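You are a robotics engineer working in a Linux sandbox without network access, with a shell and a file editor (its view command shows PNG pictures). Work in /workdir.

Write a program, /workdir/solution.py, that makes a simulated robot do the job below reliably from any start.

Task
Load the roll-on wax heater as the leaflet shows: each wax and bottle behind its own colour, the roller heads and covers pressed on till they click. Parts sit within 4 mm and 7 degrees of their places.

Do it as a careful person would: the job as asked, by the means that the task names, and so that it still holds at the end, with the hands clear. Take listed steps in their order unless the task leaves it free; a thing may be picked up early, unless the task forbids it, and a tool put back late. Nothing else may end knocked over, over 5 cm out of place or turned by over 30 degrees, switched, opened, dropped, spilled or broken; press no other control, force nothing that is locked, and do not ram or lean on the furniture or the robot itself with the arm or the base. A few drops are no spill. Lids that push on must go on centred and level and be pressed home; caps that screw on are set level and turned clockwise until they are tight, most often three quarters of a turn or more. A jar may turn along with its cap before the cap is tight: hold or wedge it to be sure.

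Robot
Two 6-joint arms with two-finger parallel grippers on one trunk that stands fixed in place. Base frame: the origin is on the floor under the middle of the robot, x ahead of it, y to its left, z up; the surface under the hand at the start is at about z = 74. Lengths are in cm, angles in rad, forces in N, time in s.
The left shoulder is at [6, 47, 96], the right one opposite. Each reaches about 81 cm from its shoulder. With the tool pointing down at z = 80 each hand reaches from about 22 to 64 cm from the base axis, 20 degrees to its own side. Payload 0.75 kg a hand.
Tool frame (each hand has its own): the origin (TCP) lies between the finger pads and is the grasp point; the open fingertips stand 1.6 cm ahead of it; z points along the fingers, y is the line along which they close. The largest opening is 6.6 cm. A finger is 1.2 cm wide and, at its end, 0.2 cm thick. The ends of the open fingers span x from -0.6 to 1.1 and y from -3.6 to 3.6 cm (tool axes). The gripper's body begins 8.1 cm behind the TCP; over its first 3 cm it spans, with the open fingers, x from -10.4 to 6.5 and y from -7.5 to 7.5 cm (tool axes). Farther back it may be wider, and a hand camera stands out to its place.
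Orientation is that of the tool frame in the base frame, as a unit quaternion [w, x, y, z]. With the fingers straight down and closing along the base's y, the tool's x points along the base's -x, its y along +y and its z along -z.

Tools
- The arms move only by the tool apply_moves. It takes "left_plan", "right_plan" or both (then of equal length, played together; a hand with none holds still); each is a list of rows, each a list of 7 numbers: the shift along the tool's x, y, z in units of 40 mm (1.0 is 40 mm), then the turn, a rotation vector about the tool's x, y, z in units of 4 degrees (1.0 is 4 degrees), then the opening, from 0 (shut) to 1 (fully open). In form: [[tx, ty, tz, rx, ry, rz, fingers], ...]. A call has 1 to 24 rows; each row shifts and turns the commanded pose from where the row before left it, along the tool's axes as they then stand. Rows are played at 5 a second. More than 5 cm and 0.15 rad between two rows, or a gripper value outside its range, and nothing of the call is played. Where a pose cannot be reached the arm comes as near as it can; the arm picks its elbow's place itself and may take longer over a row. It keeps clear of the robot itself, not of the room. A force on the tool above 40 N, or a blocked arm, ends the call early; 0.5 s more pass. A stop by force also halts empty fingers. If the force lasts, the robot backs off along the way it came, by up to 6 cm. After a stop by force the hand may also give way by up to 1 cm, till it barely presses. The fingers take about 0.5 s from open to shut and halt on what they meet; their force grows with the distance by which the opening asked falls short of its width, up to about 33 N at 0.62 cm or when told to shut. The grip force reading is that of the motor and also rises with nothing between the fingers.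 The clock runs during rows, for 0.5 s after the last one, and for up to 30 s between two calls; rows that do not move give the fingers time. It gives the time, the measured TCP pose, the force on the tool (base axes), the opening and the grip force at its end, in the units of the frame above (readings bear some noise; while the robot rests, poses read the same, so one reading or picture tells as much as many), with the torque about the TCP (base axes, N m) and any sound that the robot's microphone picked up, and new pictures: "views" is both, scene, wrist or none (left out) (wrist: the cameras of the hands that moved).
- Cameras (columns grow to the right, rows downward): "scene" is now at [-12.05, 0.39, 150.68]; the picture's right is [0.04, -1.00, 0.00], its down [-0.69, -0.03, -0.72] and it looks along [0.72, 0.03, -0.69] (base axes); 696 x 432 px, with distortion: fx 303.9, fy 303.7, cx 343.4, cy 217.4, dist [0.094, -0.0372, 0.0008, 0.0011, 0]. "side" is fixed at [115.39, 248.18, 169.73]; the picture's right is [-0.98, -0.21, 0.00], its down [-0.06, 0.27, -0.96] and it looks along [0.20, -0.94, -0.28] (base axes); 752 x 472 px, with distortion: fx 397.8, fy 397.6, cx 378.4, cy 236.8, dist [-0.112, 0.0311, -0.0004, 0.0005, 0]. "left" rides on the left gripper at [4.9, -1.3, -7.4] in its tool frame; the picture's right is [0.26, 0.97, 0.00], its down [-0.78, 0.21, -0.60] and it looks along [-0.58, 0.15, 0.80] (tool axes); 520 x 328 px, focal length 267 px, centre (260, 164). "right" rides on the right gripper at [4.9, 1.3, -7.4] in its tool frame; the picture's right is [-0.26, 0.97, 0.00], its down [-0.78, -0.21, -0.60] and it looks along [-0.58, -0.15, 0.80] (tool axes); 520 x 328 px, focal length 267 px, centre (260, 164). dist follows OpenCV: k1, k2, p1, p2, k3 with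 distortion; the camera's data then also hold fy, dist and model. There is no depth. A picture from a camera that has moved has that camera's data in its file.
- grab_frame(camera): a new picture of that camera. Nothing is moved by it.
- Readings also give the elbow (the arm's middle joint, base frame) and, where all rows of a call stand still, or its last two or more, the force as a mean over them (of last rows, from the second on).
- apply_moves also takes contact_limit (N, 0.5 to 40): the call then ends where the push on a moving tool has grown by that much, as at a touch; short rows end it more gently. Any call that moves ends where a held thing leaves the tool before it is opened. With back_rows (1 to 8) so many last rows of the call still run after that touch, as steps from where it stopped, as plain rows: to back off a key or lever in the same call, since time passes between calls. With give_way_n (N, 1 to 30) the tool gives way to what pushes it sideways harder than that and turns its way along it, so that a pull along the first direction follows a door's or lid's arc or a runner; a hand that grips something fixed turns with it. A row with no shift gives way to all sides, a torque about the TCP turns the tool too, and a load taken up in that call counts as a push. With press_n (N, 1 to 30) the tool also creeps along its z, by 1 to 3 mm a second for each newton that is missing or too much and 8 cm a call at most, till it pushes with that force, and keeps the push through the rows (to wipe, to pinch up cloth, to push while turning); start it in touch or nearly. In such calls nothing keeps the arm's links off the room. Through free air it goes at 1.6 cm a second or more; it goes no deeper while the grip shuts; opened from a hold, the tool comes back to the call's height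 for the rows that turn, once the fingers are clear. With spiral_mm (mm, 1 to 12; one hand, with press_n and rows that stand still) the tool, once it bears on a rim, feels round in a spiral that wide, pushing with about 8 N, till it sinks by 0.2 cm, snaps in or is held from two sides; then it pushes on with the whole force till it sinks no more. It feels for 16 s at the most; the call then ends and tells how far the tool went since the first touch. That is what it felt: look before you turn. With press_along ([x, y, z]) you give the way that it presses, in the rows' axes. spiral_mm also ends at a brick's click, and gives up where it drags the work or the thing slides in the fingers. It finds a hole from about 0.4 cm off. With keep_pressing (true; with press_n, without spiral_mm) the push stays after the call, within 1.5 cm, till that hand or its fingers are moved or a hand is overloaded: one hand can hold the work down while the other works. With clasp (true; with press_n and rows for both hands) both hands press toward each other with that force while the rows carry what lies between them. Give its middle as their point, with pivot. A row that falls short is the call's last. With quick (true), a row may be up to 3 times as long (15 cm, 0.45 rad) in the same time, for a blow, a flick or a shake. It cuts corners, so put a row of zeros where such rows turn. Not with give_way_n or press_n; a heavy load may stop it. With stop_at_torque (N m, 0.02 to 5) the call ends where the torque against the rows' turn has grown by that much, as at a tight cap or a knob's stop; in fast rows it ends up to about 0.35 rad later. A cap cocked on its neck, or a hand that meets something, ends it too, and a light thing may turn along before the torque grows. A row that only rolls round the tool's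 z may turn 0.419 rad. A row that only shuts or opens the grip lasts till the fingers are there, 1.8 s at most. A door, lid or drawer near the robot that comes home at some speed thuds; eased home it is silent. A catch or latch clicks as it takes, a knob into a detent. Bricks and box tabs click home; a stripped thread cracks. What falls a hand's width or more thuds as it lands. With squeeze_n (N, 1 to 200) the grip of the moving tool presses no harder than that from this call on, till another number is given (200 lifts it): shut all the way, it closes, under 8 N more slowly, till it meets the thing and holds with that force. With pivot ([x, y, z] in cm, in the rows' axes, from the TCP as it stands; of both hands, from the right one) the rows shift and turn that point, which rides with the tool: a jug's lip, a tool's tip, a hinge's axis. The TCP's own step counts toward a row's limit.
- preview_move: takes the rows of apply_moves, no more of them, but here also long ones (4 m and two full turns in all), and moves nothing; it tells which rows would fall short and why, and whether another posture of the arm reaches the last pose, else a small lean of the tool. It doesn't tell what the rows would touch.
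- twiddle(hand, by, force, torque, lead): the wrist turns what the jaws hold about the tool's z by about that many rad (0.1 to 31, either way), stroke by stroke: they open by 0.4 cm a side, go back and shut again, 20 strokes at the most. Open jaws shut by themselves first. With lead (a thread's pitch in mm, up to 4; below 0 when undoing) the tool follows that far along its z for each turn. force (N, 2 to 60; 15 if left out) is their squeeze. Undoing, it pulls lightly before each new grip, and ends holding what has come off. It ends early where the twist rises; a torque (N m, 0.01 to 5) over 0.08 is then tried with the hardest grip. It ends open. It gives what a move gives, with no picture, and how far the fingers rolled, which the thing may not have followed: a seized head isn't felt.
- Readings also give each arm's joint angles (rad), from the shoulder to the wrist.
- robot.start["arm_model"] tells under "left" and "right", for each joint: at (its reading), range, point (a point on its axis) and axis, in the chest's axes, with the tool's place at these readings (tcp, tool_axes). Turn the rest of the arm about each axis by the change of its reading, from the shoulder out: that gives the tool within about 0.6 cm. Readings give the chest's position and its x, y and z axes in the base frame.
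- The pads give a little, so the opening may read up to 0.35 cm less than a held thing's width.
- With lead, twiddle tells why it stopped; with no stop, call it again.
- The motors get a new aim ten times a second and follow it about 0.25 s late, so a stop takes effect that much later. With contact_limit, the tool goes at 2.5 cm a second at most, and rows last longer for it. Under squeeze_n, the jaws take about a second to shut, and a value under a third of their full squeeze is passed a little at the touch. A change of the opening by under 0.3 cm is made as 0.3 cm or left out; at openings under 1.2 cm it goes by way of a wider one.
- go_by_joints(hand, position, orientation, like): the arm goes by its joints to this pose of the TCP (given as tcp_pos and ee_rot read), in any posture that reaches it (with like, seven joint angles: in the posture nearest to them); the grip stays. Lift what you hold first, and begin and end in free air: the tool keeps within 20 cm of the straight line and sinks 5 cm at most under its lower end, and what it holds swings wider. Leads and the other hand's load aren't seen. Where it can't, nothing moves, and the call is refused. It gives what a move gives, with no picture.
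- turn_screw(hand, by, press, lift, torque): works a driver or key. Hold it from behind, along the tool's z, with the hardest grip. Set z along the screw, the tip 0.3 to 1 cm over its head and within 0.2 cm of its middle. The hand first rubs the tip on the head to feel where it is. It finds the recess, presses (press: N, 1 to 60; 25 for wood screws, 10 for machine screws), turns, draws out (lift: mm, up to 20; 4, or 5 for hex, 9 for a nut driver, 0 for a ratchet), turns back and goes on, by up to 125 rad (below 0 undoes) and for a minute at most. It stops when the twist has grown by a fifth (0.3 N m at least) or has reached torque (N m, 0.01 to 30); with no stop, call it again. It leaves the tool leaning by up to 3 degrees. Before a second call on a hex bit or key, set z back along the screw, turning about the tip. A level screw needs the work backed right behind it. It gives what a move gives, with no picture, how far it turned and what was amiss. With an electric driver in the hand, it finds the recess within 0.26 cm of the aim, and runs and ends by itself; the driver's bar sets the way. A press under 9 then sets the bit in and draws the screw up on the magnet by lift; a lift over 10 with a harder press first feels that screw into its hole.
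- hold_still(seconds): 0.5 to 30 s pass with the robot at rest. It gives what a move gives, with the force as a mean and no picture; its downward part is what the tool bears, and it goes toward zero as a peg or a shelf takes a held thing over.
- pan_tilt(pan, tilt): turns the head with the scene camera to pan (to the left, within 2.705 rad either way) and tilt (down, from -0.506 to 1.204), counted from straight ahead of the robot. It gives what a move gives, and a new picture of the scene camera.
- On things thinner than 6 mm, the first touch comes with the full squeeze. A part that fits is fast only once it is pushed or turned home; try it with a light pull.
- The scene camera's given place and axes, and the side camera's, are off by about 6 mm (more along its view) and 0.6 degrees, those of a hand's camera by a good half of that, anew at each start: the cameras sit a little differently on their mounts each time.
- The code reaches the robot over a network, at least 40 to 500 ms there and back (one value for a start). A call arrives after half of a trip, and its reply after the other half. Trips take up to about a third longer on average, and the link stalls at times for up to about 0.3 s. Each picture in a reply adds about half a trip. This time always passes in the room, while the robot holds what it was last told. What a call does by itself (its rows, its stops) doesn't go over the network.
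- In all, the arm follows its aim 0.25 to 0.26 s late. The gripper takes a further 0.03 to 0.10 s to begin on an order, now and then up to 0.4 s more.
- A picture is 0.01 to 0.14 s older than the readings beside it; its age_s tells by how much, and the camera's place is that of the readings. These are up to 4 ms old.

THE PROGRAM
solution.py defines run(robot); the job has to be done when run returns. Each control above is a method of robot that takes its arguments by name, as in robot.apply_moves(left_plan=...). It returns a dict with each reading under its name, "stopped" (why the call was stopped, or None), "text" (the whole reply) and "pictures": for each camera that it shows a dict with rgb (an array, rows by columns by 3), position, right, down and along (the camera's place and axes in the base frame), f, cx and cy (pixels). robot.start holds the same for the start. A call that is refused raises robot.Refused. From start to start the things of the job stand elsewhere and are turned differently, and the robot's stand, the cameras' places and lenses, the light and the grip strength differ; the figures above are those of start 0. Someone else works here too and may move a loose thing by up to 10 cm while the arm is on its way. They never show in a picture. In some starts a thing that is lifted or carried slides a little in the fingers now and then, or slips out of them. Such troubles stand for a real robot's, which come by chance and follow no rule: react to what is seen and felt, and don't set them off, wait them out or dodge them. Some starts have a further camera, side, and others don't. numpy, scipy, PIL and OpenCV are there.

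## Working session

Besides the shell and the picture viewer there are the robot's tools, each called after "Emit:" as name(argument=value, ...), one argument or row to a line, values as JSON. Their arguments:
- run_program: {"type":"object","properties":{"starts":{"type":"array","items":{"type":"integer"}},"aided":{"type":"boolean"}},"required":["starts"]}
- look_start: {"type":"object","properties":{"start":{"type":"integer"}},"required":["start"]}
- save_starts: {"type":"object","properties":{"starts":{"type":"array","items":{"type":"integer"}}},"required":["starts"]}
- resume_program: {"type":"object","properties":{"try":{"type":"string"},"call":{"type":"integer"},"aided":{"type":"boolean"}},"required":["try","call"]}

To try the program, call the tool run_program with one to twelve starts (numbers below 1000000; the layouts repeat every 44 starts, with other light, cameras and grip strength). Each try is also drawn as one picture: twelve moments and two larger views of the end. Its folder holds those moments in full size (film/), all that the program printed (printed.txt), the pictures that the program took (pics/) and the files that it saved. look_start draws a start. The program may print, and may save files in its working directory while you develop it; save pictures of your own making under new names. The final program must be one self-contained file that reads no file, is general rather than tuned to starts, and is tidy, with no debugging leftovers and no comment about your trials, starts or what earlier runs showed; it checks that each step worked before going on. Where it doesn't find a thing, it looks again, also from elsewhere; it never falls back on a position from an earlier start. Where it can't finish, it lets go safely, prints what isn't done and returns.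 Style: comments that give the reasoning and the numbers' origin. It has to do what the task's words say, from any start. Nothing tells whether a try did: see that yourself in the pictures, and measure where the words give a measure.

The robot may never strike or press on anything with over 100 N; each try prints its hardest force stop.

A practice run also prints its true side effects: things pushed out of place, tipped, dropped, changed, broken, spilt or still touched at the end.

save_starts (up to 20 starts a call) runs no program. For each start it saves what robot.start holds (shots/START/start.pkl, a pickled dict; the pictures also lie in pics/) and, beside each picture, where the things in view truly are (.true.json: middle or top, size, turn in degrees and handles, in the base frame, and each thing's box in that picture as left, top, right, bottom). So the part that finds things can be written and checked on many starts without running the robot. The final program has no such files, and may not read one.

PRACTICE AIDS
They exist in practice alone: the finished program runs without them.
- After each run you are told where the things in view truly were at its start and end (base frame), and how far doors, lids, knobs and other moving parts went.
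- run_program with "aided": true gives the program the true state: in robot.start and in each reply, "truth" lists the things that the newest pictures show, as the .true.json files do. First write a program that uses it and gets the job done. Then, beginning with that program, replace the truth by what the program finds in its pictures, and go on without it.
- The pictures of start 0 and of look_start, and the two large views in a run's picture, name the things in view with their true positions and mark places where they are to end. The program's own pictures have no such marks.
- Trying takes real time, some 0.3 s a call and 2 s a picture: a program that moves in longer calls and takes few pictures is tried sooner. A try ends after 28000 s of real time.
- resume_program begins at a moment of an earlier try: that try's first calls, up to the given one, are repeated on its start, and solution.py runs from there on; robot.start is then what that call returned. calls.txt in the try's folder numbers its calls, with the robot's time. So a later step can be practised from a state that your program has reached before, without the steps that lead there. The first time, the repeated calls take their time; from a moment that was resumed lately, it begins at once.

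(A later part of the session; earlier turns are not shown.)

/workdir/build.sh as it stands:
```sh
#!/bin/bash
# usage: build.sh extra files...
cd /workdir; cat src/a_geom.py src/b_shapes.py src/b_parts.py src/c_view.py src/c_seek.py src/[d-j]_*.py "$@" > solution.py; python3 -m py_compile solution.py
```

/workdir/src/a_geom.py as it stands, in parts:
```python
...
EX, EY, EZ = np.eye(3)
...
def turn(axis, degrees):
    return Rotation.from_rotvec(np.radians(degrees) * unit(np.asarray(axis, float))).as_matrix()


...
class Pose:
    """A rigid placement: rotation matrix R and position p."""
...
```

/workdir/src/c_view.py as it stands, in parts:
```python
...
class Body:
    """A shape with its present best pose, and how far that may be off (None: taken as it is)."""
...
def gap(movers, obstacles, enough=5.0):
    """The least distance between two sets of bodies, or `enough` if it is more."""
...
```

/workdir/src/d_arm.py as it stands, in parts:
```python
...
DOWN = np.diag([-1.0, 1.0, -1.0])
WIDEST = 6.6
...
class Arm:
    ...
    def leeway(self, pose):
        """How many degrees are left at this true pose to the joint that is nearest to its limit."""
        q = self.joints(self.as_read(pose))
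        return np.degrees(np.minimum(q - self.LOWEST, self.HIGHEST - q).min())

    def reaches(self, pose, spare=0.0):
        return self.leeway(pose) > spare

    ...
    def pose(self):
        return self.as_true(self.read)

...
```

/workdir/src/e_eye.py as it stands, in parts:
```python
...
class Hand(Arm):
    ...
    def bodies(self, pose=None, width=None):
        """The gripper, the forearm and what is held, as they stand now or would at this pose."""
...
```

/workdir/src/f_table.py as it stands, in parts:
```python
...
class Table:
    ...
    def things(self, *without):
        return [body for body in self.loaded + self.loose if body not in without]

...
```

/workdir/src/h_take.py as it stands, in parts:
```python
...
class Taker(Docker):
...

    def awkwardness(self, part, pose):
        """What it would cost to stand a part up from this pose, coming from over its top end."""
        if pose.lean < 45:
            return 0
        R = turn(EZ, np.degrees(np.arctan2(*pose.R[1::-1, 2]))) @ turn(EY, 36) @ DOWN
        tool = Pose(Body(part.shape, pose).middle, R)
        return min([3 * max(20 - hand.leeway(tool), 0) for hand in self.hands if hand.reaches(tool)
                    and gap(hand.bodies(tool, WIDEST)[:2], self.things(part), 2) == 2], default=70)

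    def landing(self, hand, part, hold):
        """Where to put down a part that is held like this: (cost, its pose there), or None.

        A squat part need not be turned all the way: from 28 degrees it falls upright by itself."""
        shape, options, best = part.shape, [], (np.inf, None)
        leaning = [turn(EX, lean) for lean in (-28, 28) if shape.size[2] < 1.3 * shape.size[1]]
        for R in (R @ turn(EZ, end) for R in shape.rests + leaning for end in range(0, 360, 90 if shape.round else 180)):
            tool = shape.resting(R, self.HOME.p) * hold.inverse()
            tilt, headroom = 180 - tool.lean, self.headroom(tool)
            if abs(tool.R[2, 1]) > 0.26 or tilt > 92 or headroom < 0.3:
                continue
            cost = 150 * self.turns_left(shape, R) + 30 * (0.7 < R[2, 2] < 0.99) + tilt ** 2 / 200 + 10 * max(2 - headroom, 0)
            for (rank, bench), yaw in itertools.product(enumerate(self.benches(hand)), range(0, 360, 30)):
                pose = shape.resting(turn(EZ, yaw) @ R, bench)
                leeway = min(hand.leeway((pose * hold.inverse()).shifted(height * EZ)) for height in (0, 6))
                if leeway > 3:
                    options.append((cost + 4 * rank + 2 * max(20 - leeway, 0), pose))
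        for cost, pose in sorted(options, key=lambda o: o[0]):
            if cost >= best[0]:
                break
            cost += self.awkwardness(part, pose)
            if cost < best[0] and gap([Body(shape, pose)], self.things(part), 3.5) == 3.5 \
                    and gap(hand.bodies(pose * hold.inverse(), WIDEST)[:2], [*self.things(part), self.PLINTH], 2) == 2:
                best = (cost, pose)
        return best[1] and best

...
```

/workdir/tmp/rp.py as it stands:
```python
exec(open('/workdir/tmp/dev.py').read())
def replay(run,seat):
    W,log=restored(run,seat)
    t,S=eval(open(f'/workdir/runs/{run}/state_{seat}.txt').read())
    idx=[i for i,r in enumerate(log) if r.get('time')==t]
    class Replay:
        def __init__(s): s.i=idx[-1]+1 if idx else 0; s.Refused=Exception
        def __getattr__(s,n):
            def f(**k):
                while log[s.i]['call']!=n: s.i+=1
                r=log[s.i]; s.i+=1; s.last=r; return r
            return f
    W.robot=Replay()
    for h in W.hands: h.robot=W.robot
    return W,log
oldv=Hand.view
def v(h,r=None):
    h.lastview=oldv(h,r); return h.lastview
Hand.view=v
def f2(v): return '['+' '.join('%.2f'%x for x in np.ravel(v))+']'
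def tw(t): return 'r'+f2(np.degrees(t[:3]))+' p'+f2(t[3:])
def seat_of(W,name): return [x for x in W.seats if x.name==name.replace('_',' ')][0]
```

```bash
cd /workdir && cat src/c_view.py
```

```text
# ------------------------------------------------------------------ vision
# Middle and half width of the hues (degrees) of the first five COLOURS, measured on the parts.
HUES = ((205, 22), (42, 17), (335, 22), (105, 30), (270, 24))


class View:
    """One picture. `frame` is the tool (or head camera) it was taken from; a fit corrects it."""

    def __init__(self, picture, frame, spread, mask=None):
        self.rgb = picture["rgb"]
        self.image = self.rgb.astype(np.float32)
        self.height, self.width = self.rgb.shape[:2]
        self.focal = np.array([picture["f"], picture.get("fy", picture["f"])])
        # The given centre counts from the picture's corner, an array's index from a pixel's middle.
        self.centre = np.array([picture["cx"], picture["cy"]]) - 0.5
        self.dist = np.array(picture.get("dist", np.zeros(5)), float)
        axes = Rotation.from_matrix(np.array([picture[k] for k in ("right", "down", "along")]).T)
        self.read = frame
        self.mount = frame.inverse() * Pose(picture["position"], axes.as_matrix())
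        self.frame = self.prior = frame
        self.spread, self.reductions = spread, {}
        self.free = np.ones((self.height, self.width), bool) if mask is None else mask

    @property
    def camera(self):
        return self.frame * self.mount

    @property
    def inner(self):
        """The free pixels without the picture's border, which stands for all that lies outside."""
        return np.pad(self.free[1:-1, 1:-1], 1)

    def reduced(self, distance):
        """This view with pixels of about 1.5 mm at that distance, if its own are much finer."""
        k = int(np.clip(round(0.15 * self.focal[0] / distance), 1, 3))
        if k not in self.reductions:
            small = copy.copy(self)
            small.__dict__.pop("edge_maps", None), small.__dict__.pop("colour_maps", None)
            small.height, small.width = self.height // k, self.width // k
            small.image = cv2.resize(self.image[:small.height * k, :small.width * k],
                                     (small.width, small.height), interpolation=cv2.INTER_AREA)
            small.free = self.free[k // 2::k, k // 2::k][:small.height, :small.width]
            small.focal, small.centre = self.focal / k, (self.centre + 0.5) / k - 0.5
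            self.reductions[k] = small
        self.reductions[k].frame = self.frame
        return self.reductions[k]

    def project(self, points):
        """Pixels and depths of points in the base frame."""
        local = self.camera.inverse().carry(points)
        xy = local[..., :2] / np.maximum(local[..., 2:], 0.1)
        if self.dist.any():
            k1, k2, p1, p2, k3 = self.dist[:5]
            x, y = xy[..., 0], xy[..., 1]
            r2 = np.minimum(x * x + y * y, 2.5)
            scale = 1 + r2 * (k1 + r2 * (k2 + r2 * k3))
            xy = np.stack([x * scale + 2 * p1 * x * y + p2 * (r2 + 2 * x * x),
                           y * scale + p1 * (r2 + 2 * y * y) + 2 * p2 * x * y], -1)
        return xy * self.focal + self.centre, local[..., 2]

    def slopes(self, points):
        """How the pixels change with the points: one 2 x 3 matrix each."""
        pixels, _ = self.project(points)
        return np.stack([self.project(points + 0.01 * e)[0] - pixels for e in np.eye(3)], -1) / 0.01

    def ground(self, pixels, z):
        """Where the rays of these pixels meet the level z."""
        flat = (np.asarray(pixels, float).reshape(-1, 1, 2) - self.centre) / self.focal
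        xy = cv2.undistortPoints(flat, np.eye(3), self.dist).reshape(-1, 2)
        camera = self.camera
        rays = np.c_[xy, np.ones(len(xy))] @ camera.R.T
        return camera.p + rays * ((z - camera.p[2]) / rays[:, 2:])

    def sees(self, pixels, depth, margin=3):
        """Which projected points are inside the picture and clear of the hand's own fingers."""
        x, y = np.round(pixels[..., 0]).astype(int), np.round(pixels[..., 1]).astype(int)
        inside = (depth > 2) & (x >= margin) & (y >= margin) \
            & (x < self.width - margin) & (y < self.height - margin)
        return inside & self.free[np.clip(y, 0, self.height - 1), np.clip(x, 0, self.width - 1)]

    def patch(self, points):
        """The pixels within the outline of these points."""
        mask = np.zeros((self.height, self.width), np.uint8)
        pixels = np.clip(self.project(points)[0], -5000, 5000).round().astype(np.int32)
        return cv2.fillConvexPoly(mask, cv2.convexHull(pixels), 1)

    @cached_property
    def edge_maps(self):
        """For each of 16 directions, how much like an edge across it each pixel's surroundings are."""
        smooth = cv2.GaussianBlur(self.image, (0, 0), 0.9)
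        gx, gy = (cv2.Sobel(smooth, cv2.CV_32F, dx, 1 - dx) / 8 for dx in (1, 0))
        xx, yy, xy = (cv2.GaussianBlur(m.mean(2), (0, 0), 0.7) for m in (gx * gx, gy * gy, gx * gy))
        strength = np.hypot(xx - yy, 2 * xy)
        angle = 0.5 * np.arctan2(2 * xy, xx - yy)
        # Strong and faint edges count alike from 3 grey levels a pixel on; only ridges count.
        ridge = strength / np.maximum(cv2.dilate(strength, np.ones((3, 3), np.uint8)), 1e-3)
        edge = strength / (strength + 3.0 ** 2) * ridge ** 2
        maps = []
        for k in range(16):
            match = edge * np.cos(angle - k * np.pi / 16) ** 24
            match = cv2.GaussianBlur(cv2.dilate(match, np.ones((3, 3), np.uint8)), (0, 0), 1.2)
            # Print and clutter have edges everywhere, which is no evidence of this one.
            maps.append(match - 0.7 * cv2.blur(match, (25, 25)))
        return np.array(maps) * self.inner

    @cached_property
    def colour_maps(self):
        """For each of COLOURS, how much like it each pixel is (0 to 1)."""
        smooth = cv2.GaussianBlur(self.image, (0, 0), 0.7)
        # The table and the fingers are grey and fill most of a picture: they give the colour cast.
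        plain = smooth[::4, ::4].reshape(-1, 3) + 1
        plain = plain[(np.ptp(plain, axis=1) < 0.3 * plain.max(1)) & (plain.max(1) > 40) & (plain.max(1) < 235)]
        if len(plain):
            smooth = smooth / np.median(plain / plain.mean(1, keepdims=True), 0).astype(np.float32)
        hue, saturation, value = cv2.split(cv2.cvtColor(smooth, cv2.COLOR_RGB2HSV))
        vivid = np.clip((saturation - 0.12) / 0.12, 0, 1) * np.clip((saturation * value - 10) / 10, 0, 1)
        maps = [vivid * np.clip((width - np.abs(wrap(hue - middle))) / 8 + 0.5, 0, 1) for middle, width in HUES]
        # Pale is brighter than the table, or than the ground around it where that is a dark tray.
        around = cv2.medianBlur(np.clip(value, 0, 255).astype(np.uint8), 41)
        level = np.clip(around, 50, max(np.median(value), 50))
        pale = (1 - vivid) * np.clip((value / level - 1.05) / 0.35, 0, 1)
        maps += [pale, 1 - pale]
        # The clear covers only tint what is behind them: green falls 2 to 15 % short of red and blue.
        red, green, blue = cv2.split(smooth)
        tint = ((red + blue) / 2 - green) / (value + 10)
        lilac = np.clip(np.minimum(tint - 0.01, 0.2 - tint) / 0.025, 0, 1) * (blue > green)
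        # Where they mirror a lamp they are white instead.
        maps.append(np.maximum(lilac, 0.7 * pale))
        return np.array(maps, np.float32) * self.inner

    def sample(self, pixels, image=None):
        """Interpolated values at an array of pixels."""
        image = self.image if image is None else image
        flat = pixels.reshape(len(pixels), -1, 2).astype(np.float32)
        values = cv2.remap(image, flat[..., 0], flat[..., 1], cv2.INTER_CUBIC,
                           borderMode=cv2.BORDER_REPLICATE)
        return values.reshape(pixels.shape[:-1] + image.shape[2:])


class Body:
    """A shape with its present best pose, and how far that may be off (None: taken as it is)."""

    def __init__(self, shape, pose, spread=None):
        self.shape, self.pose, self.prior, self.spread = shape, pose, pose, spread
        self.astray = False

    @property
    def middle(self):
        return self.pose.carry((0, 0, self.shape.size[2] / 2))

    @property
    def corners(self):
        return self.pose.carry(self.shape.size * list(itertools.product((-0.5, 0.5), (-0.5, 0.5), (0, 1))))


def gap(movers, obstacles, enough=5.0):
    """The least distance between two sets of bodies, or `enough` if it is more."""
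    for a, b in itertools.product(movers, obstacles):
        reach = (np.linalg.norm(a.shape.size) + np.linalg.norm(b.shape.size)) / 2
        if np.linalg.norm(a.middle - b.middle) < reach + enough:
            enough = min(enough, *(x.shape.distance((x.pose.inverse() * y.pose).carry(y.shape.hull))
                                   for x, y in ((a, b), (b, a))))
    return enough


def in_sight(eye, points, owner, bodies):
    """Which points of `owner` no body hides. Clear plastic hides only its own far edges."""
    keep = np.ones(len(points), bool)
    for body in bodies:
        back = body.pose.inverse()
        # A hand hides nothing from its own camera beyond what that picture's mask covers.
        if (body is owner or not body.shape.clear) and not (body.shape.hand and np.linalg.norm(back.carry(eye)) < 11):
            keep[keep] = ~body.shape.hides(back.carry(eye), back.carry(points[keep]))
    return keep


class Trace:
    """The edges of one body that one view can see, and the picture's steps across them."""
    STEP = 0.5

    def __init__(self, view, body, bodies):
        self.view, self.body = view, body
        eye = view.camera.p
        rows = body.shape.edges(body.pose.inverse().carry(eye))
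        points = body.pose.carry(rows[:, :3])
        keep = view.sees(*view.project(points))
        self.index = np.flatnonzero(keep)
        rows, points = rows[keep], points[keep]
        keep = in_sight(eye, points, body, bodies)
        rows, points, self.index = rows[keep], points[keep], self.index[keep]
        slopes = view.slopes(points)
        along = np.einsum("nij,nj->ni", slopes, rows[:, 3:6] @ body.pose.R.T)
        side = np.einsum("nij,nj->ni", slopes, rows[:, 6:9] @ body.pose.R.T)
        self.local = rows[:, :3]
        self.pixels = view.project(points)[0]
        self.length = np.linalg.norm(along, axis=1) * body.shape.spacing
        self.along = unit(along)
        self.normal = self.along[:, ::-1] * (1, -1)
        self.contrast = rows[:, 9] * np.sign((side * self.normal).sum(1))
        # A sample that is foreshortened to a few pixels tells less than a long one.
        self.weight = rows[:, 10] * np.clip(self.length / 6, 0, 1)

    def __len__(self):
        return len(self.local)

    def search(self, reach):
        """Finds the steps of colour within `reach` pixels of each sample, to a part of a pixel."""
        offsets = np.arange(-reach - 1.5, reach + 1.51, self.STEP)
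        taps = np.linspace(-0.5, 0.5, 5)[:, None] * np.clip(self.length, 3, 12)[:, None, None]
        grid = self.pixels[:, None, None] + taps[:, :, None] * self.along[:, None, None] \
            + offsets[:, None] * self.normal[:, None, None]
        profile = self.view.sample(grid).mean(1)
        change = (profile[:, 3:] + profile[:, 2:-1] - profile[:, 1:-2] - profile[:, :-3]) / 2
        bright = change.mean(2)
        strength = np.sqrt((change ** 2).mean(2))
        left, mid, right = strength[:, :-2], strength[:, 1:-1], strength[:, 2:]
        peak = (mid > left) & (mid >= right) & (bright[:, 1:-1] * self.contrast[:, None] >= 0)
        between = 0.5 * (left - right) / np.minimum(left - 2 * mid + right, -1e-6)
        self.found = (offsets[2:-3] + self.STEP / 2) + self.STEP * np.clip(between, -0.5, 0.5)
        # Grain gives steps of some 3 grey levels; beside a strong step, a weak one is its halo.
        nearby = cv2.dilate(mid, np.ones((1, 11), np.uint8))
        self.belief = peak * mid ** 2 / (mid ** 2 + 7.0 ** 2) * (mid / np.maximum(nearby, 1e-3)) ** 2

    def misfit(self, blur):
        """For each sample: how far the likeliest step lies from the model's edge, and its worth."""
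        points = self.body.pose.carry(self.local)
        at = ((self.view.project(points)[0] - self.pixels) * self.normal).sum(1)
        miss = self.found - at[:, None]
        odds = self.belief * np.exp(-0.5 * (miss / blur) ** 2)
        total = odds.sum(1)
        return points, (odds * miss).sum(1) / np.maximum(total, 1e-9), total / (total + 0.15)


def fit(views, bodies, screens=(), blurs=(3, 2, 1.3, 0.8)):
    """Moves the views and the free bodies till the model's edges lie on the pictures' steps.

    Gauss-Newton on all twists at once, each held to its prior by its spread. `blurs` is how many
    pixels a step may lie off in each round; `screens` only hide.
    Leaves on each body `shown`, the amount of its visible edges, and `support`, the share found."""
    free = [b for b in bodies if b.spread is not None]
    slot = {id(x): slice(6 * k, 6 * k + 6) for k, x in enumerate(list(views) + free)}
    stiffness = np.concatenate([1 / x.spread ** 2 for x in list(views) + free])
    traces = []

    def add(view, body, points, slopes, miss, weight):
        J = np.zeros((len(miss), len(stiffness)))
        J[:, slot[id(view)]] = -np.c_[np.cross(points - view.frame.p, slopes), slopes]
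        if body.spread is not None:
            J[:, slot[id(body)]] = np.c_[np.cross(points - body.pose.p, slopes), slopes]
        return J.T @ (J * weight[:, None]), J.T @ (weight * miss)

    for blur in blurs:
        traces = [t for t in (Trace(v, b, [*bodies, *screens]) for v in views for b in bodies) if len(t)]
        for t in traces:
            t.search(2.5 * blur + 1)
        for _ in range(4):
            A = np.diag(stiffness)
            b = -stiffness * np.concatenate([v.frame.twist_from(v.prior) for v in views]
                                            + [x.pose.twist_from(x.prior) for x in free])
            terms = []
            for t in traces:
                points, miss, worth = t.misfit(blur)
                slopes = np.einsum("ni,nij->nj", t.normal, t.view.slopes(points))
                # Neighbouring samples err together, so each counts as if it were 1.5 blurs off.
                terms.append(add(t.view, t.body, points, slopes, miss, worth * t.weight / (1.5 * blur) ** 2))
            for dA, db in terms:
                A, b = A + dA, b + db
            step = np.linalg.solve(A, b)
            for v in views:
                v.frame = v.frame.moved(step[slot[id(v)]])
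            for x in free:
                x.pose = x.pose.moved(step[slot[id(x)]])
    for body in bodies:
        mine = [t for t in traces if t.body is body]
        body.shown = sum(t.weight.sum() for t in mine)
        body.support = sum((t.misfit(0.7)[2] * t.weight).sum() for t in mine) / max(body.shown, 1e-9)


def merit(body):
    """A third of a fitted body's edge samples meet some step of the picture by chance."""
    return (body.support - 0.35) * body.shown


def look_up(view, maps, rows, shifts):
    """The weighted mean of the maps at points (rows: point, map's number, weight), for each shift."""
    rows = rows[::1 + len(rows) // 200]
    pixels = view.project((rows[:, :3] + shifts[:, None]).astype(np.float32))[0]
    x = np.clip(pixels[..., 0] + 0.5, 0, view.width - 1).astype(int)
    y = np.clip(pixels[..., 1] + 0.5, 0, view.height - 1).astype(int)
    return maps[rows[:, 3].astype(int), y, x] @ rows[:, 4] / max(rows[:, 4].sum(), 3)


def scan(view, movers, bodies, shifts, least=0.0):
    """How well the picture shows the movers at each of these shifts: (edges, colours), 0 to 1.

    A sample that a shift takes out of sight counts as not found. Edges are looked up only where
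    the colours reach the share `least` of their best, which saves most of the work."""
    eye = view.camera.p
    edges, colours = [], []
    for body in movers:
        t = Trace(view, body, bodies)
        direction = np.round(np.arctan2(t.normal[:, 1], t.normal[:, 0]) * 16 / np.pi).astype(int) % 16
        edges.append(np.c_[body.pose.carry(t.local), direction, t.weight])
        points = body.pose.carry(body.shape.spots[:, :3])
        keep = view.sees(*view.project(points)) & in_sight(eye, points, body, bodies)
        colours.append(np.c_[points, body.shape.spots[:, 3], np.ones(len(points))][keep])
    colours = look_up(view, view.colour_maps, np.vstack(colours), shifts)
    likely, scores = colours >= least * colours.max(), np.zeros(len(shifts))
    scores[likely] = look_up(view, view.edge_maps, np.vstack(edges), shifts[likely])
    return scores, colours


def grid(u, v, reach, step):
    """Shifts along the directions u and v, on a disc."""
    ticks = np.arange(-int(reach / step), int(reach / step) + 1) * step
    a, b = (m.ravel() for m in np.meshgrid(ticks, ticks))
    keep = np.hypot(a, b) <= reach
    return a[keep, None] * u + b[keep, None] * v


def lock(view, bodies, screens=(), reach=2.0, rolls=(0, -2.5, 2.5, -5, 5), tries=2):
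    """Corrects a view whose place is some cm and degrees off, against bodies taken as they are.

    `screens` only hide. Gives the share of the bodies' visible edges that the picture shows."""
    start, camera = view.frame, view.camera
    fixed = [Body(b.shape, b.pose) for b in bodies]
    distance = min(np.linalg.norm(b.middle - camera.p) for b in bodies)
    guesses = []
    for roll in rolls:
        view.frame = Pose(camera.p, turn(camera.R[:, 2], roll) @ camera.R) * view.mount.inverse()
        small = view.reduced(distance)
        shifts = grid(camera.R[:, 0], camera.R[:, 1], reach, 1.5 * distance / small.focal[0])
        edges, colours = scan(small, fixed, fixed + list(screens), shifts)
        best = np.argmax(edges + 0.5 * colours)
        guesses.append((edges[best] + 0.5 * colours[best], view.frame.shifted(-shifts[best])))
    results = []
    for _, view.frame in [(0, start), *sorted(guesses, key=lambda g: -g[0])[:tries]]:
        fit([view], fixed, screens, (3.5, 2.5, 1.6, 1.0))
        found = sum(b.support * b.shown for b in fixed)
        results.append((sum(map(merit, fixed)), found / max(sum(b.shown for b in fixed), 5), view.frame))
    _, support, view.frame = max(results, key=lambda r: r[0])
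    return support
```

```bash
cd /workdir && cat tmp/t51.py; cat tmp/both.sh; cat tmp/spy.py | head -150; cat tmp/v.sh
```

```text
src=open('/workdir/tmp/dry.py').read(); exec(src[:src.index("if __name__")])
half=int(sys.argv[1]); rng=np.random.default_rng(half)
for n in range(int(sys.argv[2])):
    s=rng.integers(40); W=world(s,n); W.find_dock(); W.move_load(W.home)
    k=[0,3,6,9,12][n%5]; seat=W.seats[k]; shape=seat.kind.shape
    for x in W.seats[:k]:
        x.part=Body(x.kind.shape,W.place_of(x)); c=[b for b in W.loose if b.shape is x.kind.shape]
        if c: W.loose.remove(c[0])
    part=[b for b in W.loose if b.shape is shape][0]; side=np.sign(part.pose.p[1])
    ri=rng.integers(1,len(shape.rests))
    while True:
        place=np.array([rng.uniform(25,60),side*rng.uniform(0,45),TABLE]); part.pose=shape.resting(turn(EZ,rng.uniform(0,360))@shape.rests[ri],place)
        if gap([part],W.things(part)+[W.PLINTH],1)>=1: break
    out=f'{seat.kind.name} rest {ri} at {f2(place[:2])} gap {gap([part],W.things(part)):.1f}:'
    for step in range(5):
        t0=time.time()
        if W.plan(seat,part): out+=' OK'; break
        g=W.plan_move(part); t1=time.time()-t0
        if not g: out+=' NO PLAN'; break
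        t=part.pose*g.tool; W.robot.thick=g.width-.1
        try:
            h=W.seize(part,g,partial(W.plan_move,part)); W.set_down(h); part.astray=False
        except Trouble as e:
            import traceback; out+=f' [{e} @{[f.name for f in traceback.extract_tb(e.__traceback__)][1:]}]'; break
        out+=f' | {h.name[0]} w{g.width} tilt {180-t.lean:.0f}>{180-(part.pose*h.hold.inverse()).lean:.0f} lean {part.pose.lean:.0f} y{part.middle[1]:.0f} {t1:.0f}s'
        if part.pose.lean<30: part.pose=standing(*part.middle[:2],TABLE,part.pose.yaw)
    print(out,flush=True)
#!/bin/bash
f=$1; shift
OMP_NUM_THREADS=1 python3 $f 0 "$@" > tmp/o1 2>&1 & OMP_NUM_THREADS=1 python3 $f 1 "$@" > tmp/o2 2>&1; wait; cat tmp/o1 tmp/o2


import pickle
np.set_printoptions(precision=2,suppress=True,linewidth=200)
class Spy:
    def __init__(s,robot): s.r=robot; s.start=robot.start; s.Refused=robot.Refused; s.log=[]; s.file=open('log.pkl','wb'); s.tag=''; s.last=robot.start; s.truth=robot.start.get('truth',[])
    def __getattr__(s,n):
        def f(**k):
            r=getattr(s.r,n)(**k); pickle.dump(dict(r,tag=s.tag,call=n,args=k),s.file); s.file.flush(); s.log.append(n); s.last=r if 'time' in r else s.last; s.truth=r.get('truth') or s.truth; return r
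        return f
def shape_of(name):
    if 'dock' in name: return dock_shape()
    if 'piece' in name: return piece_shape()
    if 'cartridge' in name: return cartridge_shape(name.split()[0])
    if 'roller' in name: return head_shape()
    if 'cover' in name: return cover_shape()
    if 'bottle' in name: return bottle_shape('blue' if 'clean' in name else 'purple')
def run(robot):
    robot=Spy(robot)
    work(robot)
#!/bin/bash
# short debug view
cut -c1-${W:-175} runs/$1/debug.txt | grep -v "confirm True" | awk '!/ miss / || /heard/ || $(NF-2)+0>14' | sed 's/| chg.*//' | grep -v '^  File\|^    [~^a-zA-Z]'
```

```bash
cd /workdir && ./build.sh && wc solution.py && cat tmp/o1 tmp/o2 | grep -v OK$ | cut -c1-400; cat tmp/dbg.py | head -120
```

```text
  2106  13504 108104 solution.py
roller head rest 3 at [35.86 -21.86] gap 3.7: [the right hand has no free way @['seize', 'travel']]
cover rest 1 at [37.52 25.72] gap 5.0: | l w5.85 tilt 48>36 lean 90 y29 4s | l w3.8 tilt 0>6 lean 90 y29 3s | l w3.8 tilt 0>6 lean 90 y29 3s | l w3.8 tilt 6>6 lean 90 y29 3s | l w3.8 tilt 6>6 lean 90 y29 3s
cartridge rest 2 at [52.55 -10.77] gap 5.0: NO PLAN
hand piece rest 3 at [58.88 0.66] gap 5.0: NO PLAN
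cartridge rest 2 at [58.50 -6.69] gap 5.0: NO PLAN
roller head rest 3 at [53.78 -21.60] gap 3.2: | r w2.4 tilt 54>36 lean 90 y-29 2s | r w2.4 tilt 12>12 lean 90 y-29 1s | r w2.4 tilt 12>12 lean 90 y-29 1s | r w2.4 tilt 12>12 lean 90 y-29 1s | r w2.4 tilt 12>12 lean 90 y-29 1s
bottle rest 1 at [59.97 11.80] gap 5.0: NO PLAN


import time
LOG=open('debug.txt','w')
def say(*a): print(*a,file=LOG,flush=True)
def f2(v): return '['+' '.join('%.2f'%x for x in np.ravel(v))+']'
def tw(t): return 'r'+f2(np.degrees(t[:3]))+' p'+f2(t[3:])
def truth_rel(W,part,goalp=None):
    T=W.robot.truth
    if not T: return ''
    d=[t for t in T if 'dock' in t['name']]
    c=[t for t in T if shape_of(t['name']) and np.allclose(shape_of(t['name']).size,part.shape.size)]
    if not d or not c: return ''
    t=min(c,key=lambda t:np.linalg.norm(t['centre']-part.middle)); D=standing(*d[0]['centre'][:2],TABLE,d[0]['yaw'])
    return 'true mid %s yaw %.0f tilt %.0f'%(f2(D.inverse().carry(t['centre'])),wrap(t['yaw']-d[0]['yaw'],180),t['tilt'])
def rel(W,b):
    P=W.dock.pose.inverse()*b.pose
    return 'mid %s foot %s yaw %.1f lean %.1f sup %.2f/%d'%(f2(P.carry((0,0,b.shape.size[2]/2))),f2(P.p),wrap(P.yaw,180),P.lean,b.support,b.shown)
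def overlay(view,bodies,screens,sc=2):
    im=cv2.resize((255*(view.rgb[:,:,::-1]/255.)**.8).astype('u1'),None,fx=sc,fy=sc,interpolation=cv2.INTER_CUBIC)
    for b in bodies:
        t=Trace(view,b,[*bodies,*screens])
        if not len(t): continue
        t.search(3); w=t.misfit(.7)[2]
        for p,a,k in zip(t.pixels,t.along,w):
            p=(p+.5)*sc-.5
            cv2.line(im,tuple(((p-a*1.5)*8).astype(int)),tuple(((p+a*1.5)*8).astype(int)),(0,255,255) if k>.5 else (0,0,255),1,cv2.LINE_AA,3)
    return im[::-1,::-1]
def wrapm(cls,name):
    def deco(f):
        old=getattr(cls,name); setattr(cls,name,lambda *a,**k:f(old,*a,**k)); return f
    return deco
@wrapm(Loader,'measure')
def _(old,W,views,part,screens,*a,**k):
    if SINGLE and len(views)>1:
        for v in views:
            keep=[(b,b.pose) for b in W.loaded]; b=Body(part.shape,part.pose,part.spread); b.prior=part.prior
            if part in W.loaded: continue
            old(W,[copy.copy(v)],b,screens,*a,**k); say('      single',rel(W,b))
            for x,p in keep: x.pose=p
    before=part.pose
    r=old(W,views,part,screens,*a,**k)
    say(f'   #{len(W.robot.log)} v{len(views)}',rel(W,part),truth_rel(W,part),'| chg',tw(part.pose.twist_from(before)))
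    bodies=list({id(x):x for x in [part,*W.loaded]}.values())
    cv2.imwrite('m%04d.jpg'%len(W.robot.log),np.hstack([overlay(v,bodies,screens) for v in views]))
    P=lambda p:(p.p,p.R)
    (lambda x:0)((len(W.robot.log),[(v.rgb,P(v.frame),P(v.mount),v.focal,v.centre,np.packbits(v.free)) for v in views],[(b.shape.size,b.shape.spots[:1],P(b.pose)) for b in bodies],[(b.shape.size,b.shape.blocks,P(b.pose)) for b in screens]))
    return r
@wrapm(Surveyor,'confirm')
def _(old,W,hand,reply,part):
    b=part.pose
    try: old(W,hand,reply,part)
    except Trouble: say(f'  #{len(W.robot.log)} confirm False',[(f2(x.middle),x is part) for x in W.loose if x.astray]); raise
    say(f'  #{len(W.robot.log)} confirm True',tw(part.pose.twist_from(b)),'err',f2(hand.error[0]),f2(np.degrees(rotvec(hand.error[1]))))
def near_truth(W,part):
    c=[t for t in W.robot.truth if shape_of(t['name']) and np.allclose(shape_of(t['name']).size,part.shape.size)]
    if not c: return ''
    t=min(c,key=lambda t:np.linalg.norm(t['centre']-part.middle)); return 'true %s tilt %s yaw %s'%(t['centre'],t['tilt'],t['yaw'])
@wrapm(Taker,'seize')
def _(old,W,part,grip,plan):
    t=part.pose*grip.tool
    say(f'  #{len(W.robot.log)} seize',plan.func.__name__,grip.hand.name,f2(part.middle),'lean %.0f tool tilt %.0f w %.1f/%.1f'%(part.pose.lean,180-t.lean,grip.width,grip.opening),near_truth(W,part))
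    return old(W,part,grip,plan)
@wrapm(Taker,'set_down')
def _(old,W,hand):
    part=hand.held; old(W,hand); say(f'  #{len(W.robot.log)} set down',f2(part.middle),'lean %.0f'%part.pose.lean)
@wrapm(Surveyor,'inspect')
def _(old,W,hand,guess,stray):
    n=len(W.robot.log); r=old(W,hand,guess,stray)
    say(f'  #{n}-{len(W.robot.log)} inspect',f2(guess.middle),'lean %.0f sc %.2f ->'%(guess.pose.lean,guess.score),r and f2(r.middle)+' lean %.0f sup %.2f'%(r.pose.lean,r.support),near_truth(W,r or guess)); return r
_examine=examine; KEPT=[0]
def examine(views,shape,place,screens):
    P=lambda p:(p.p,p.R); KEPT[0]+=1
    pickle.dump(([(v.rgb,P(v.frame),P(v.prior),P(v.mount),v.spread,v.focal,v.centre,v.free) for v in views],shape.size,shape.spots[:1],place,[(b.shape.size,b.shape.spots[:1],P(b.pose)) for b in screens],TRUTH()),open('ex%02d.pkl'%KEPT[0],'wb'))
    r=_examine(views,shape,place,screens)
    cv2.imwrite('ex%02d.jpg'%KEPT[0],np.hstack([cv2.resize(v.rgb[::-1,::-1,::-1],None,fx=1,fy=1) for v in views])); return r
@wrapm(Arm,'play')
def _(old,h,*a,**k):
    try: r=old(h,*a,**k)
    except Trouble as e: say(f'  #{len(h.robot.log)} TROUBLE',e,h.robot.last['text'][:300].split('time:')[0]); raise
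    extra={k:v for k,v in r.items() if 'sound' in k or 'hear' in k}
    if (VERBOSE and h.held) or extra or 'click' in r['text']: say(f'      #{len(h.robot.log)} {h.name[0]} miss',tw(h.read.twist_from(h.aim)),'F',f2(h.force),'w',h.width,extra or '')
    return r
@wrapm(Surveyor,'find_dock')
def _(old,W,*a,**k):
    old(W,*a,**k); say(f'#{len(W.robot.log)} dock',f2(W.dock.pose.p),'%.1f'%W.dock.pose.yaw,[(t['centre'],t['yaw']) for t in W.robot.truth if 'dock' in t['name']])
SINGLE=False; VERBOSE=True; SHOTS=[]
def snapshot(W):
    P=lambda p:(p.p.tolist(),p.R.tolist())
    idx=lambda b:[i for i,x in enumerate(W.seats) if x.kind.shape is b.shape][0]
    return dict(aisle=float(W.aisle),model=W.robot.start['arm_model'],dock=P(W.dock.pose),loose=[(idx(b),P(b.pose),0,float(getattr(b,'score',1))) for b in W.loose],
        seats=[(x.part and P(x.part.pose),x.done) for x in W.seats],
        hands=[(P(h.mount),float(h.mount_support),[e.tolist() for e in h.error],[(q.tolist(),[x.tolist() for x in e]) for q,e in h.errors],h.lag.tolist(),P(h.command),P(h.aim)) for h in W.hands])
def restore(robot,S):
    robot.start=dict(robot.start,arm_model=S['model'],pictures=dict(left=None,right=None)); robot.last=robot.start
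    cal=Hand.calibrate; Hand.calibrate=lambda h,p:None; W=JOB(robot); Hand.calibrate=cal
    W.dock=Body(dock_shape(),Pose(*S['dock'])); W.aisle=S.get('aisle',0)
    for i,p,f,sc in S['loose']:
        b=Body(W.seats[i].kind.shape,Pose(*p),W.STANDING); b.finder=W.hands[f]; b.score=sc; W.loose.append(b)
    for x,(p,d) in zip(W.seats,S['seats']):
        if p: x.part=Body(x.kind.shape,Pose(*p),sigmas(0.2,0.7,0.04,0.03))
        x.done=d
    A=np.array
    for h,(m,ms,e,es,lag,c,a) in zip(W.hands,S['hands']):
        h.mount=Pose(*m); h.mount_support=ms; h.error=tuple(map(A,e)); h.errors=[(A(q),tuple(map(A,x))) for q,x in es]; h.lag=A(lag); h.command=Pose(*c); h.aim=Pose(*a)
    return W
STATE=None; JOB=Job
def work(robot):
    global TRUTH; TRUTH=lambda:robot.truth
    try:
        if STATE: W=restore(robot,STATE)
        else:
            W=Job(robot)
            if not W.prepare(): return
        PRE(W)
        for seat in W.seats[FIRST:NSEATS]:
            if seat.done: continue
            say(f'#{len(robot.log)} SEAT',seat.name,'t',robot.last['time'],'cpu %.0f'%time.process_time())
            open('state_%s.txt'%seat.name.replace(' ','_'),'w').write(repr((robot.last['time'],snapshot(W))))
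            if seat.after is None or seat.after.done: W.fill(seat)
```

```bash
cd /workdir && python3 - <<'E'
import re
p='src/h_take.py'; s=open(p).read()
old=s[s.index("    def awkwardness"):s.index("    def landing")]
new='''    def awkwardness(self, part, pose):
        """What it would cost to stand a part up from this pose, coming from over its top end.

        The gripper can lean 36 degrees with its long side down, and 57 with its camera down."""
        if pose.lean < 45:
            return 0
        heading, cost = turn(EZ, np.degrees(np.arctan2(*pose.R[1::-1, 2]))), 0
        for R in (turn(EY, 36) @ DOWN, turn(EY, 57) @ turn(EZ, 180) @ DOWN):
            tool = Pose(Body(part.shape, pose).middle, heading @ R)
            cost += min([2 * max(20 - hand.leeway(tool), 0) for hand in self.hands if hand.reaches(tool, 4)
                         and gap(hand.bodies(tool, WIDEST)[:2], self.things(part), 2) == 2], default=60)
        return cost

'''
s=s.replace(old,new); open(p,'w').write(s)
E
./build.sh; cat tmp/dry.py | head -40; (timeout 570 tmp/both.sh tmp/t51.py 18 | cut -c1-260 | grep -v "OK$"; cat tmp/o1 tmp/o2 | wc -l)
```

```text
exec(open('/workdir/tmp/rp.py').read())
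Arm.LAG=Arm.LAG*0; Arm.STIFFNESS=Arm.STIFFNESS*1e6
class Sim:
    def __init__(s,st): s.start=st; s.P={n:tool(st,n) for n in ('left','right')}; s.w={'left':6.6,'right':6.6}; s.n=0; s.rows=0
    def reply(s):
        r=dict(stopped=None,text='',heard='snap',pictures={})
        for n,p in s.P.items():
            q=Rotation.from_matrix(p.R).as_quat(); r.update({n+'_tcp_pos':p.p,n+'_ee_rot':[q[3],*q[:3]],n+'_opening':s.w[n],n+'_force':[0,0,0]})
        return r
    def apply_moves(s,**k):
        s.n+=1
        for n in s.P:
            for row in k.get(n+'_plan',[]):
                s.rows+=1; s.P[n]=s.P[n]*Pose(4*np.array(row[:3]),Rotation.from_rotvec(np.radians(4*np.array(row[3:6]))).as_matrix()); s.w[n]=row[6]*6.6 or s.thick
        return s.reply()
    Refused=KeyError
def world(s,seed):
    rng=np.random.default_rng(seed); st=pickle.load(open(f'shots/{s}/start.pkl','rb'))
    Hand.calibrate=lambda h,p:setattr(h,'mount',Pose((4.9,-1.3*h.side,-7.4)))
    W=Job(Sim(st)); B=true_bodies(truth_of(s)); K={h.name:(rng.normal(size=3)*1.6,rng.normal(size=(3,6))*1.2,rng.uniform(0,6,6)) for h in W.hands}
    def see(h):
        a,b,c=K[h.name]; q=h.joints(h.read); h.error=(rng.normal(size=3)*.1,Rotation.from_rotvec(np.radians(a+b@np.sin(q+c)+rng.normal(size=3)*.5)).as_matrix()); h.errors.append((q,h.error))
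    key={'piece':'honey hand piece','roller':'honey roller head','cover':'honey cover','clean':'blue bottle','oil':'purple bottle','honey':'honey cartridge','rose':'rose cartridge','aloe':'aloe cartridge'}
    for b in B:
        if 'dock' in b.name: W.dock=b; continue
        b.shape=seat_of(W,[v for k,v in key.items() if k in b.name][0]).kind.shape
        if not any(np.linalg.norm(b.pose.p-x.pose.p)<1 for x in W.loose): W.loose.append(b)
    W.confirm=lambda h,r,p:(see(h),True)[1]
    W.sight_dock=lambda h,r:(see(h),True)[1]
    W.watch=lambda w,r=None:see(w); W.search=lambda s:None; ys=np.array([b.pose.p[1] for b in W.loose])-W.dock.pose.p[1]; W.aisle=W.dock.pose.p[1]+(ys[ys>0].min()+ys[ys<0].max())/2; W.half=(ys[ys>0].min()-ys[ys<0].max())/2
    def sight(seat,both=True):
        h=seat.hand; W.look(seat,both)
        h.hold=(h.hold*Pose(rng.normal(size=3)*.08,Rotation.from_rotvec(np.radians(rng.normal(size=3)*(2 if not h.trimmed else .2))).as_matrix())); h.held.pose=h.pose*h.hold; return True
    W.sight=sight
    def measure(v,p,s): return 1
    W.measure=measure
    W.find_dock=lambda:[W.park(h) for h in W.hands]
    W.home=standing(*(W.HOME.p+rng.uniform(-1,1,3)*(1,1,0)),-90+rng.normal()*2)
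    return W
if __name__=='__main__':
cartridge rest 2 at [52.55 -10.77] gap 5.0: NO PLAN
36
```

```bash
cd /workdir && cp solution.py tmp/plain_now.py && grep -n "solution\|src/" tmp/rp.py tmp/dev.py | head; (nohup tmp/both.sh tmp/t51.py 45 > tmp/t51.out 2>&1 &) ; sleep 20; ./build.sh tmp/spy.py tmp/dbg.py tmp/x7.py; sed -n 120,140p tmp/dbg.py
```

```text
            if seat.after is None or seat.after.done: W.fill(seat)
            if not seat.done and STOP: break
        W.let_go()
        for h in W.hands: W.park(h)
        _print('not done:',[x.name for x in W.seats[FIRST:NSEATS] if not x.done])
    except Exception as e:
        import traceback; say(traceback.format_exc()); print(repr(e))
FIRST=0; PRE=lambda W:None
NSEATS=14; STOP=True
_print=print
def print(*a,**k):
    if 'file' not in k: say('!!!',*a)
    _print(*a,**k)
@wrapm(Surveyor,'survey')
def _(old,W):
    old(W); say(f'#{len(W.robot.log)} survey',[(f2(b.pose.p[:2]),round(float(b.score),2)) for b in W.loose],'missing',sum(W.missing().values()))
```

Emit:
run_program(
  starts=[2,3,4,6],
  aided=true,
)

```text
start 2: the program ran to its end; ended at 3549 s after 903 calls; force stops 0; side effects: none; picture: runs/021_start2/film.png
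truly, at the start (base frame, cm): wax heater dock middle [53.3, 3.8, 75.7], turned 167.0 degrees; wax hand piece middle [53.1, 37.2, 78.7], turned -96.0 degrees; honey wax cartridge middle [61.3, -39.0, 79.7], turned -80.0 degrees; wax hand piece middle [60.0, 36.9, 78.7], turned -93.0 degrees; rose wax cartridge middle [68.2, -38.3, 79.7], turned -84.0 degrees; wax hand piece middle [66.9, 36.6, 78.7], turned -90.0 degrees; aloe wax cartridge middle [54.4, -39.6, 79.7], turned -88.0 degrees; wax cleanser bottle middle [46.2, 37.8, 79.2], turned -102.0 degrees; wax oil bottle middle [47.6, -40.6, 79.2], turned -75.0 degrees; roller head middle [46.6, -29.6, 75.8], turned -90.0 degrees; heater cover middle [45.7, 26.8, 77.4], turned -88.0 degrees; roller head middle [53.4, -29.0, 75.8], turned -84.0 degrees; heater cover middle [52.6, 26.5, 77.4], turned -93.0 degrees; roller head middle [60.3, -28.3, 75.8], turned -78.0 degrees; heater cover middle [59.5, 26.2, 77.4], turned -98.0 degrees
truly, at the end (base frame, cm): wax heater dock middle [27.4, -0.4, 75.7], turned -91.0 degrees; wax hand piece middle [49.4, 39.3, 76.8], turned 167.0 degrees; honey wax cartridge middle [28.4, 7.6, 81.2], turned 89.0 degrees; wax hand piece middle [28.4, 7.6, 79.6], turned 89.0 degrees; rose wax cartridge middle [28.0, -0.5, 81.2], turned -91.0 degrees; wax hand piece middle [28.1, -0.5, 79.6], turned -91.0 degrees; aloe wax cartridge middle [54.4, -39.6, 79.7], turned -88.0 degrees; wax cleanser bottle middle [28.5, 14.2, 80.2], turned 160.0 degrees; wax oil bottle middle [27.8, -15.1, 80.2], turned -48.0 degrees; roller head middle [28.0, -0.5, 87.1], turned 88.0 degrees; heater cover middle [28.1, -0.5, 86.2], turned -91.0 degrees; roller head middle [28.5, 7.6, 87.2], turned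 89.0 degrees; heater cover middle [28.4, 7.6, 86.2], turned -91.0 degrees; roller head middle [60.3, -28.3, 75.8], turned -78.0 degrees; heater cover middle [59.5, 26.2, 77.4], turned -98.0 degrees; heater tray middle [56.2, 31.9, 74.6], turned -92.0 degrees
honey hand piece: injected drop
honey hand piece: a part is no longer where it was
aloe hand piece: no hand piece can be taken
aloe hand piece: no hand piece can be taken
aloe hand piece: no hand piece can be taken
aloe hand piece: no hand piece can be taken
aloe hand piece: no hand piece can be taken
aloe hand piece: no hand piece can be taken
aloe hand piece: no hand piece can be taken
rose roller head: injected drop
blue bottle: injected drop
not done: ['aloe hand piece', 'aloe cartridge', 'aloe roller head', 'aloe cover']

start 3: the program ran to its end; ended at 2358 s after 637 calls; force stops 0; side effects: none; picture: runs/021_start3/film.png
truly, at the start (base frame, cm): wax heater dock middle [48.7, -1.7, 75.7], turned 113.0 degrees; wax hand piece middle [48.7, 36.3, 78.7], turned -91.0 degrees; honey wax cartridge middle [58.0, -39.0, 79.7], turned -85.0 degrees; wax hand piece middle [55.6, 36.6, 78.7], turned -88.0 degrees; rose wax cartridge middle [64.9, -39.0, 79.7], turned -89.0 degrees; wax hand piece middle [62.5, 37.0, 78.7], turned -85.0 degrees; aloe wax cartridge middle [51.1, -39.0, 79.7], turned -93.0 degrees; wax cleanser bottle middle [41.8, 36.2, 79.2], turned -97.0 degrees; wax oil bottle middle [44.2, -39.3, 79.2], turned -80.0 degrees; roller head middle [44.2, -28.3, 75.8], turned -95.0 degrees; heater cover middle [42.4, 25.2, 77.4], turned -83.0 degrees; roller head middle [51.1, -28.3, 75.8], turned -89.0 degrees; heater cover middle [49.3, 25.6, 77.4], turned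 -88.0 degrees; roller head middle [58.0, -28.3, 75.8], turned -83.0 degrees; heater cover middle [56.2, 26.0, 77.4], turned -93.0 degrees; heater tray middle [52.4, 31.3, 74.6], turned -87.0 degrees
truly, at the end (base frame, cm): wax heater dock middle [27.9, 0.1, 75.7], turned -90.0 degrees; wax hand piece middle [28.7, 8.1, 79.6], turned -90.0 degrees; honey wax cartridge middle [28.8, 8.1, 81.2], turned -90.0 degrees; wax hand piece middle [56.4, 33.5, 76.3], turned -6.0 degrees; rose wax cartridge middle [28.7, 0.2, 81.2], turned -90.0 degrees; wax hand piece middle [28.7, 0.2, 79.6], turned -90.0 degrees; aloe wax cartridge middle [50.3, -38.9, 79.7], turned -74.0 degrees; wax cleanser bottle middle [28.7, 14.8, 80.2], turned 19.0 degrees; wax oil bottle middle [28.6, -14.5, 80.2], turned 50.0 degrees; roller head middle [30.2, -20.5, 75.1], turned -174.0 degrees; heater cover middle [40.8, 26.5, 76.8], turned -178.0 degrees; roller head middle [28.7, 0.2, 87.1], turned -89.0 degrees; heater cover middle [28.7, 0.2, 86.2], turned -90.0 degrees; roller head middle [28.8, 8.1, 87.2], turned 90.0 degrees; heater cover middle [28.7, 8.1, 86.2], turned -89.0 degrees; wax tray middle [54.5, -33.5, 74.6], turned -90.0 degrees
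rose hand piece: injected drop
aloe hand piece: a part is no longer where it was
aloe hand piece: a part is no longer where it was
aloe hand piece: a part is no longer where it was
aloe hand piece: a part is no longer where it was
aloe hand piece: a part is no longer where it was
aloe hand piece: a part is no longer where it was
aloe hand piece: a part is no longer where it was
honey cartridge: injected drop
rose cartridge: injected drop
rose roller head: injected drop
rose cover: injected drop
purple bottle: injected drop
not done: ['aloe hand piece', 'aloe cartridge', 'aloe roller head', 'aloe cover']

start 4: the program ran to its end; ended at 2265 s after 704 calls; force stops 0; side effects: none; picture: runs/021_start4/film.png
truly, at the start (base frame, cm): wax heater dock middle [55.0, 2.8, 75.7], turned 66.0 degrees; wax hand piece middle [49.7, 42.6, 78.7], turned -100.0 degrees; honey wax cartridge middle [57.8, -33.6, 79.7], turned -84.0 degrees; wax hand piece middle [56.6, 41.9, 78.7], turned -97.0 degrees; rose wax cartridge middle [64.7, -33.5, 79.7], turned -88.0 degrees; wax hand piece middle [63.5, 41.2, 78.7], turned -94.0 degrees; aloe wax cartridge middle [50.9, -33.7, 79.7], turned -92.0 degrees; wax cleanser bottle middle [42.9, 43.6, 79.2], turned -106.0 degrees; wax oil bottle middle [44.0, -34.1, 79.2], turned -79.0 degrees; roller head middle [43.8, -23.1, 75.8], turned -94.0 degrees; heater cover middle [41.8, 32.6, 77.4], turned -92.0 degrees; roller head middle [50.7, -23.0, 75.8], turned -88.0 degrees; heater cover middle [48.7, 31.9, 77.4], turned -97.0 degrees; roller head middle [57.6, -22.9, 75.8], turned -82.0 degrees; heater cover middle [55.5, 31.2, 77.4], turned -102.0 degrees; wax tray middle [54.2, -28.2, 74.6], turned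 -89.0 degrees
truly, at the end (base frame, cm): wax heater dock middle [27.8, 1.0, 75.7], turned -89.0 degrees; wax hand piece middle [28.5, 9.0, 79.6], turned 92.0 degrees; honey wax cartridge middle [28.5, 8.9, 81.2], turned 92.0 degrees; wax hand piece middle [28.6, 1.0, 79.6], turned 91.0 degrees; rose wax cartridge middle [28.7, 0.9, 81.2], turned -89.0 degrees; wax hand piece middle [40.4, 3.2, 75.9], turned -32.0 degrees; aloe wax cartridge middle [50.9, -33.7, 79.7], turned -92.0 degrees; wax cleanser bottle middle [28.4, 15.7, 80.2], turned -14.0 degrees; wax oil bottle middle [28.9, -13.7, 80.2], turned -78.0 degrees; roller head middle [28.6, 0.9, 87.1], turned -89.0 degrees; heater cover middle [28.6, 1.0, 86.2], turned -89.0 degrees; roller head middle [51.2, -20.8, 75.6], turned -138.0 degrees; heater cover middle [50.2, 24.4, 76.8], turned -95.0 degrees; roller head middle [28.4, 8.9, 87.2], turned -88.0 degrees; heater cover middle [28.5, 9.0, 86.2], turned -88.0 degrees; heater tray middle [52.6, 37.0, 74.6], turned -96.0 degrees
aloe hand piece: injected drop
aloe hand piece: a part is no longer where it was
aloe hand piece: a part is no longer where it was
aloe hand piece: a part is no longer where it was
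aloe hand piece: a part is no longer where it was
aloe hand piece: a part is no longer where it was
aloe hand piece: a part is no longer where it was
rose cartridge: injected drop
honey roller head: injected drop
honey cover: injected drop
not done: ['aloe hand piece', 'aloe cartridge', 'aloe roller head', 'aloe cover']

start 6: the program ran to its end; ended at 3107 s after 843 calls; force stops 0; side effects: none; picture: runs/021_start6/film.png
truly, at the start (base frame, cm): wax heater dock middle [50.3, 3.1, 75.7], turned -102.0 degrees; wax hand piece middle [49.4, 41.5, 78.7], turned -90.0 degrees; honey wax cartridge middle [58.0, -34.0, 79.7], turned -85.0 degrees; wax hand piece middle [56.3, 42.0, 78.7], turned -87.0 degrees; rose wax cartridge middle [64.9, -34.0, 79.7], turned -89.0 degrees; wax hand piece middle [63.2, 42.4, 78.7], turned -84.0 degrees; aloe wax cartridge middle [51.1, -34.0, 79.7], turned -93.0 degrees; wax cleanser bottle middle [42.5, 41.4, 79.2], turned -96.0 degrees; wax oil bottle middle [44.2, -34.3, 79.2], turned -80.0 degrees; roller head middle [44.2, -23.3, 75.8], turned -95.0 degrees; heater cover middle [43.2, 30.4, 77.4], turned -82.0 degrees; roller head middle [51.1, -23.3, 75.8], turned -89.0 degrees; heater cover middle [50.1, 30.9, 77.4], turned -87.0 degrees; roller head middle [58.0, -23.3, 75.8], turned -83.0 degrees; heater cover middle [57.0, 31.3, 77.4], turned -92.0 degrees; wax tray middle [54.5, -28.5, 74.6], turned -90.0 degrees
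truly, at the end (base frame, cm): wax heater dock middle [27.4, 0.8, 75.7], turned -89.0 degrees; wax hand piece middle [28.9, 28.5, 75.9], turned -97.0 degrees; honey wax cartridge middle [28.1, 8.7, 81.2], turned -88.0 degrees; wax hand piece middle [28.1, 8.8, 79.6], turned 92.0 degrees; rose wax cartridge middle [28.2, 0.9, 81.2], turned -89.0 degrees; wax hand piece middle [28.2, 0.9, 79.6], turned -89.0 degrees; aloe wax cartridge middle [51.1, -34.0, 79.7], turned -93.0 degrees; wax cleanser bottle middle [27.9, 15.5, 80.2], turned -150.0 degrees; wax oil bottle middle [28.5, -13.8, 80.2], turned -81.0 degrees; roller head middle [41.4, -14.6, 75.4], turned 43.0 degrees; heater cover middle [28.2, 0.9, 86.2], turned -88.0 degrees; roller head middle [28.2, 0.9, 87.1], turned -89.0 degrees; heater cover middle [28.1, 8.8, 86.2], turned -88.0 degrees; roller head middle [28.1, 8.7, 87.2], turned -87.0 degrees; heater cover middle [57.0, 31.3, 77.4], turned -92.0 degrees; heater tray middle [53.1, 36.6, 74.6], turned -86.0 degrees
honey hand piece: injected drop
aloe hand piece: no hand piece can be taken
aloe hand piece: no hand piece can be taken
aloe hand piece: no hand piece can be taken
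aloe hand piece: no hand piece can be taken
aloe hand piece: no hand piece can be taken
aloe hand piece: no hand piece can be taken
aloe hand piece: no hand piece can be taken
rose cartridge: the right arm: stopped in row 4 (right hand): the held thing left the tool
rose roller head: injected drop
rose cover: a part is no longer where it was
blue bottle: injected drop
not done: ['aloe hand piece', 'aloe cartridge', 'aloe roller head', 'aloe cover']
```

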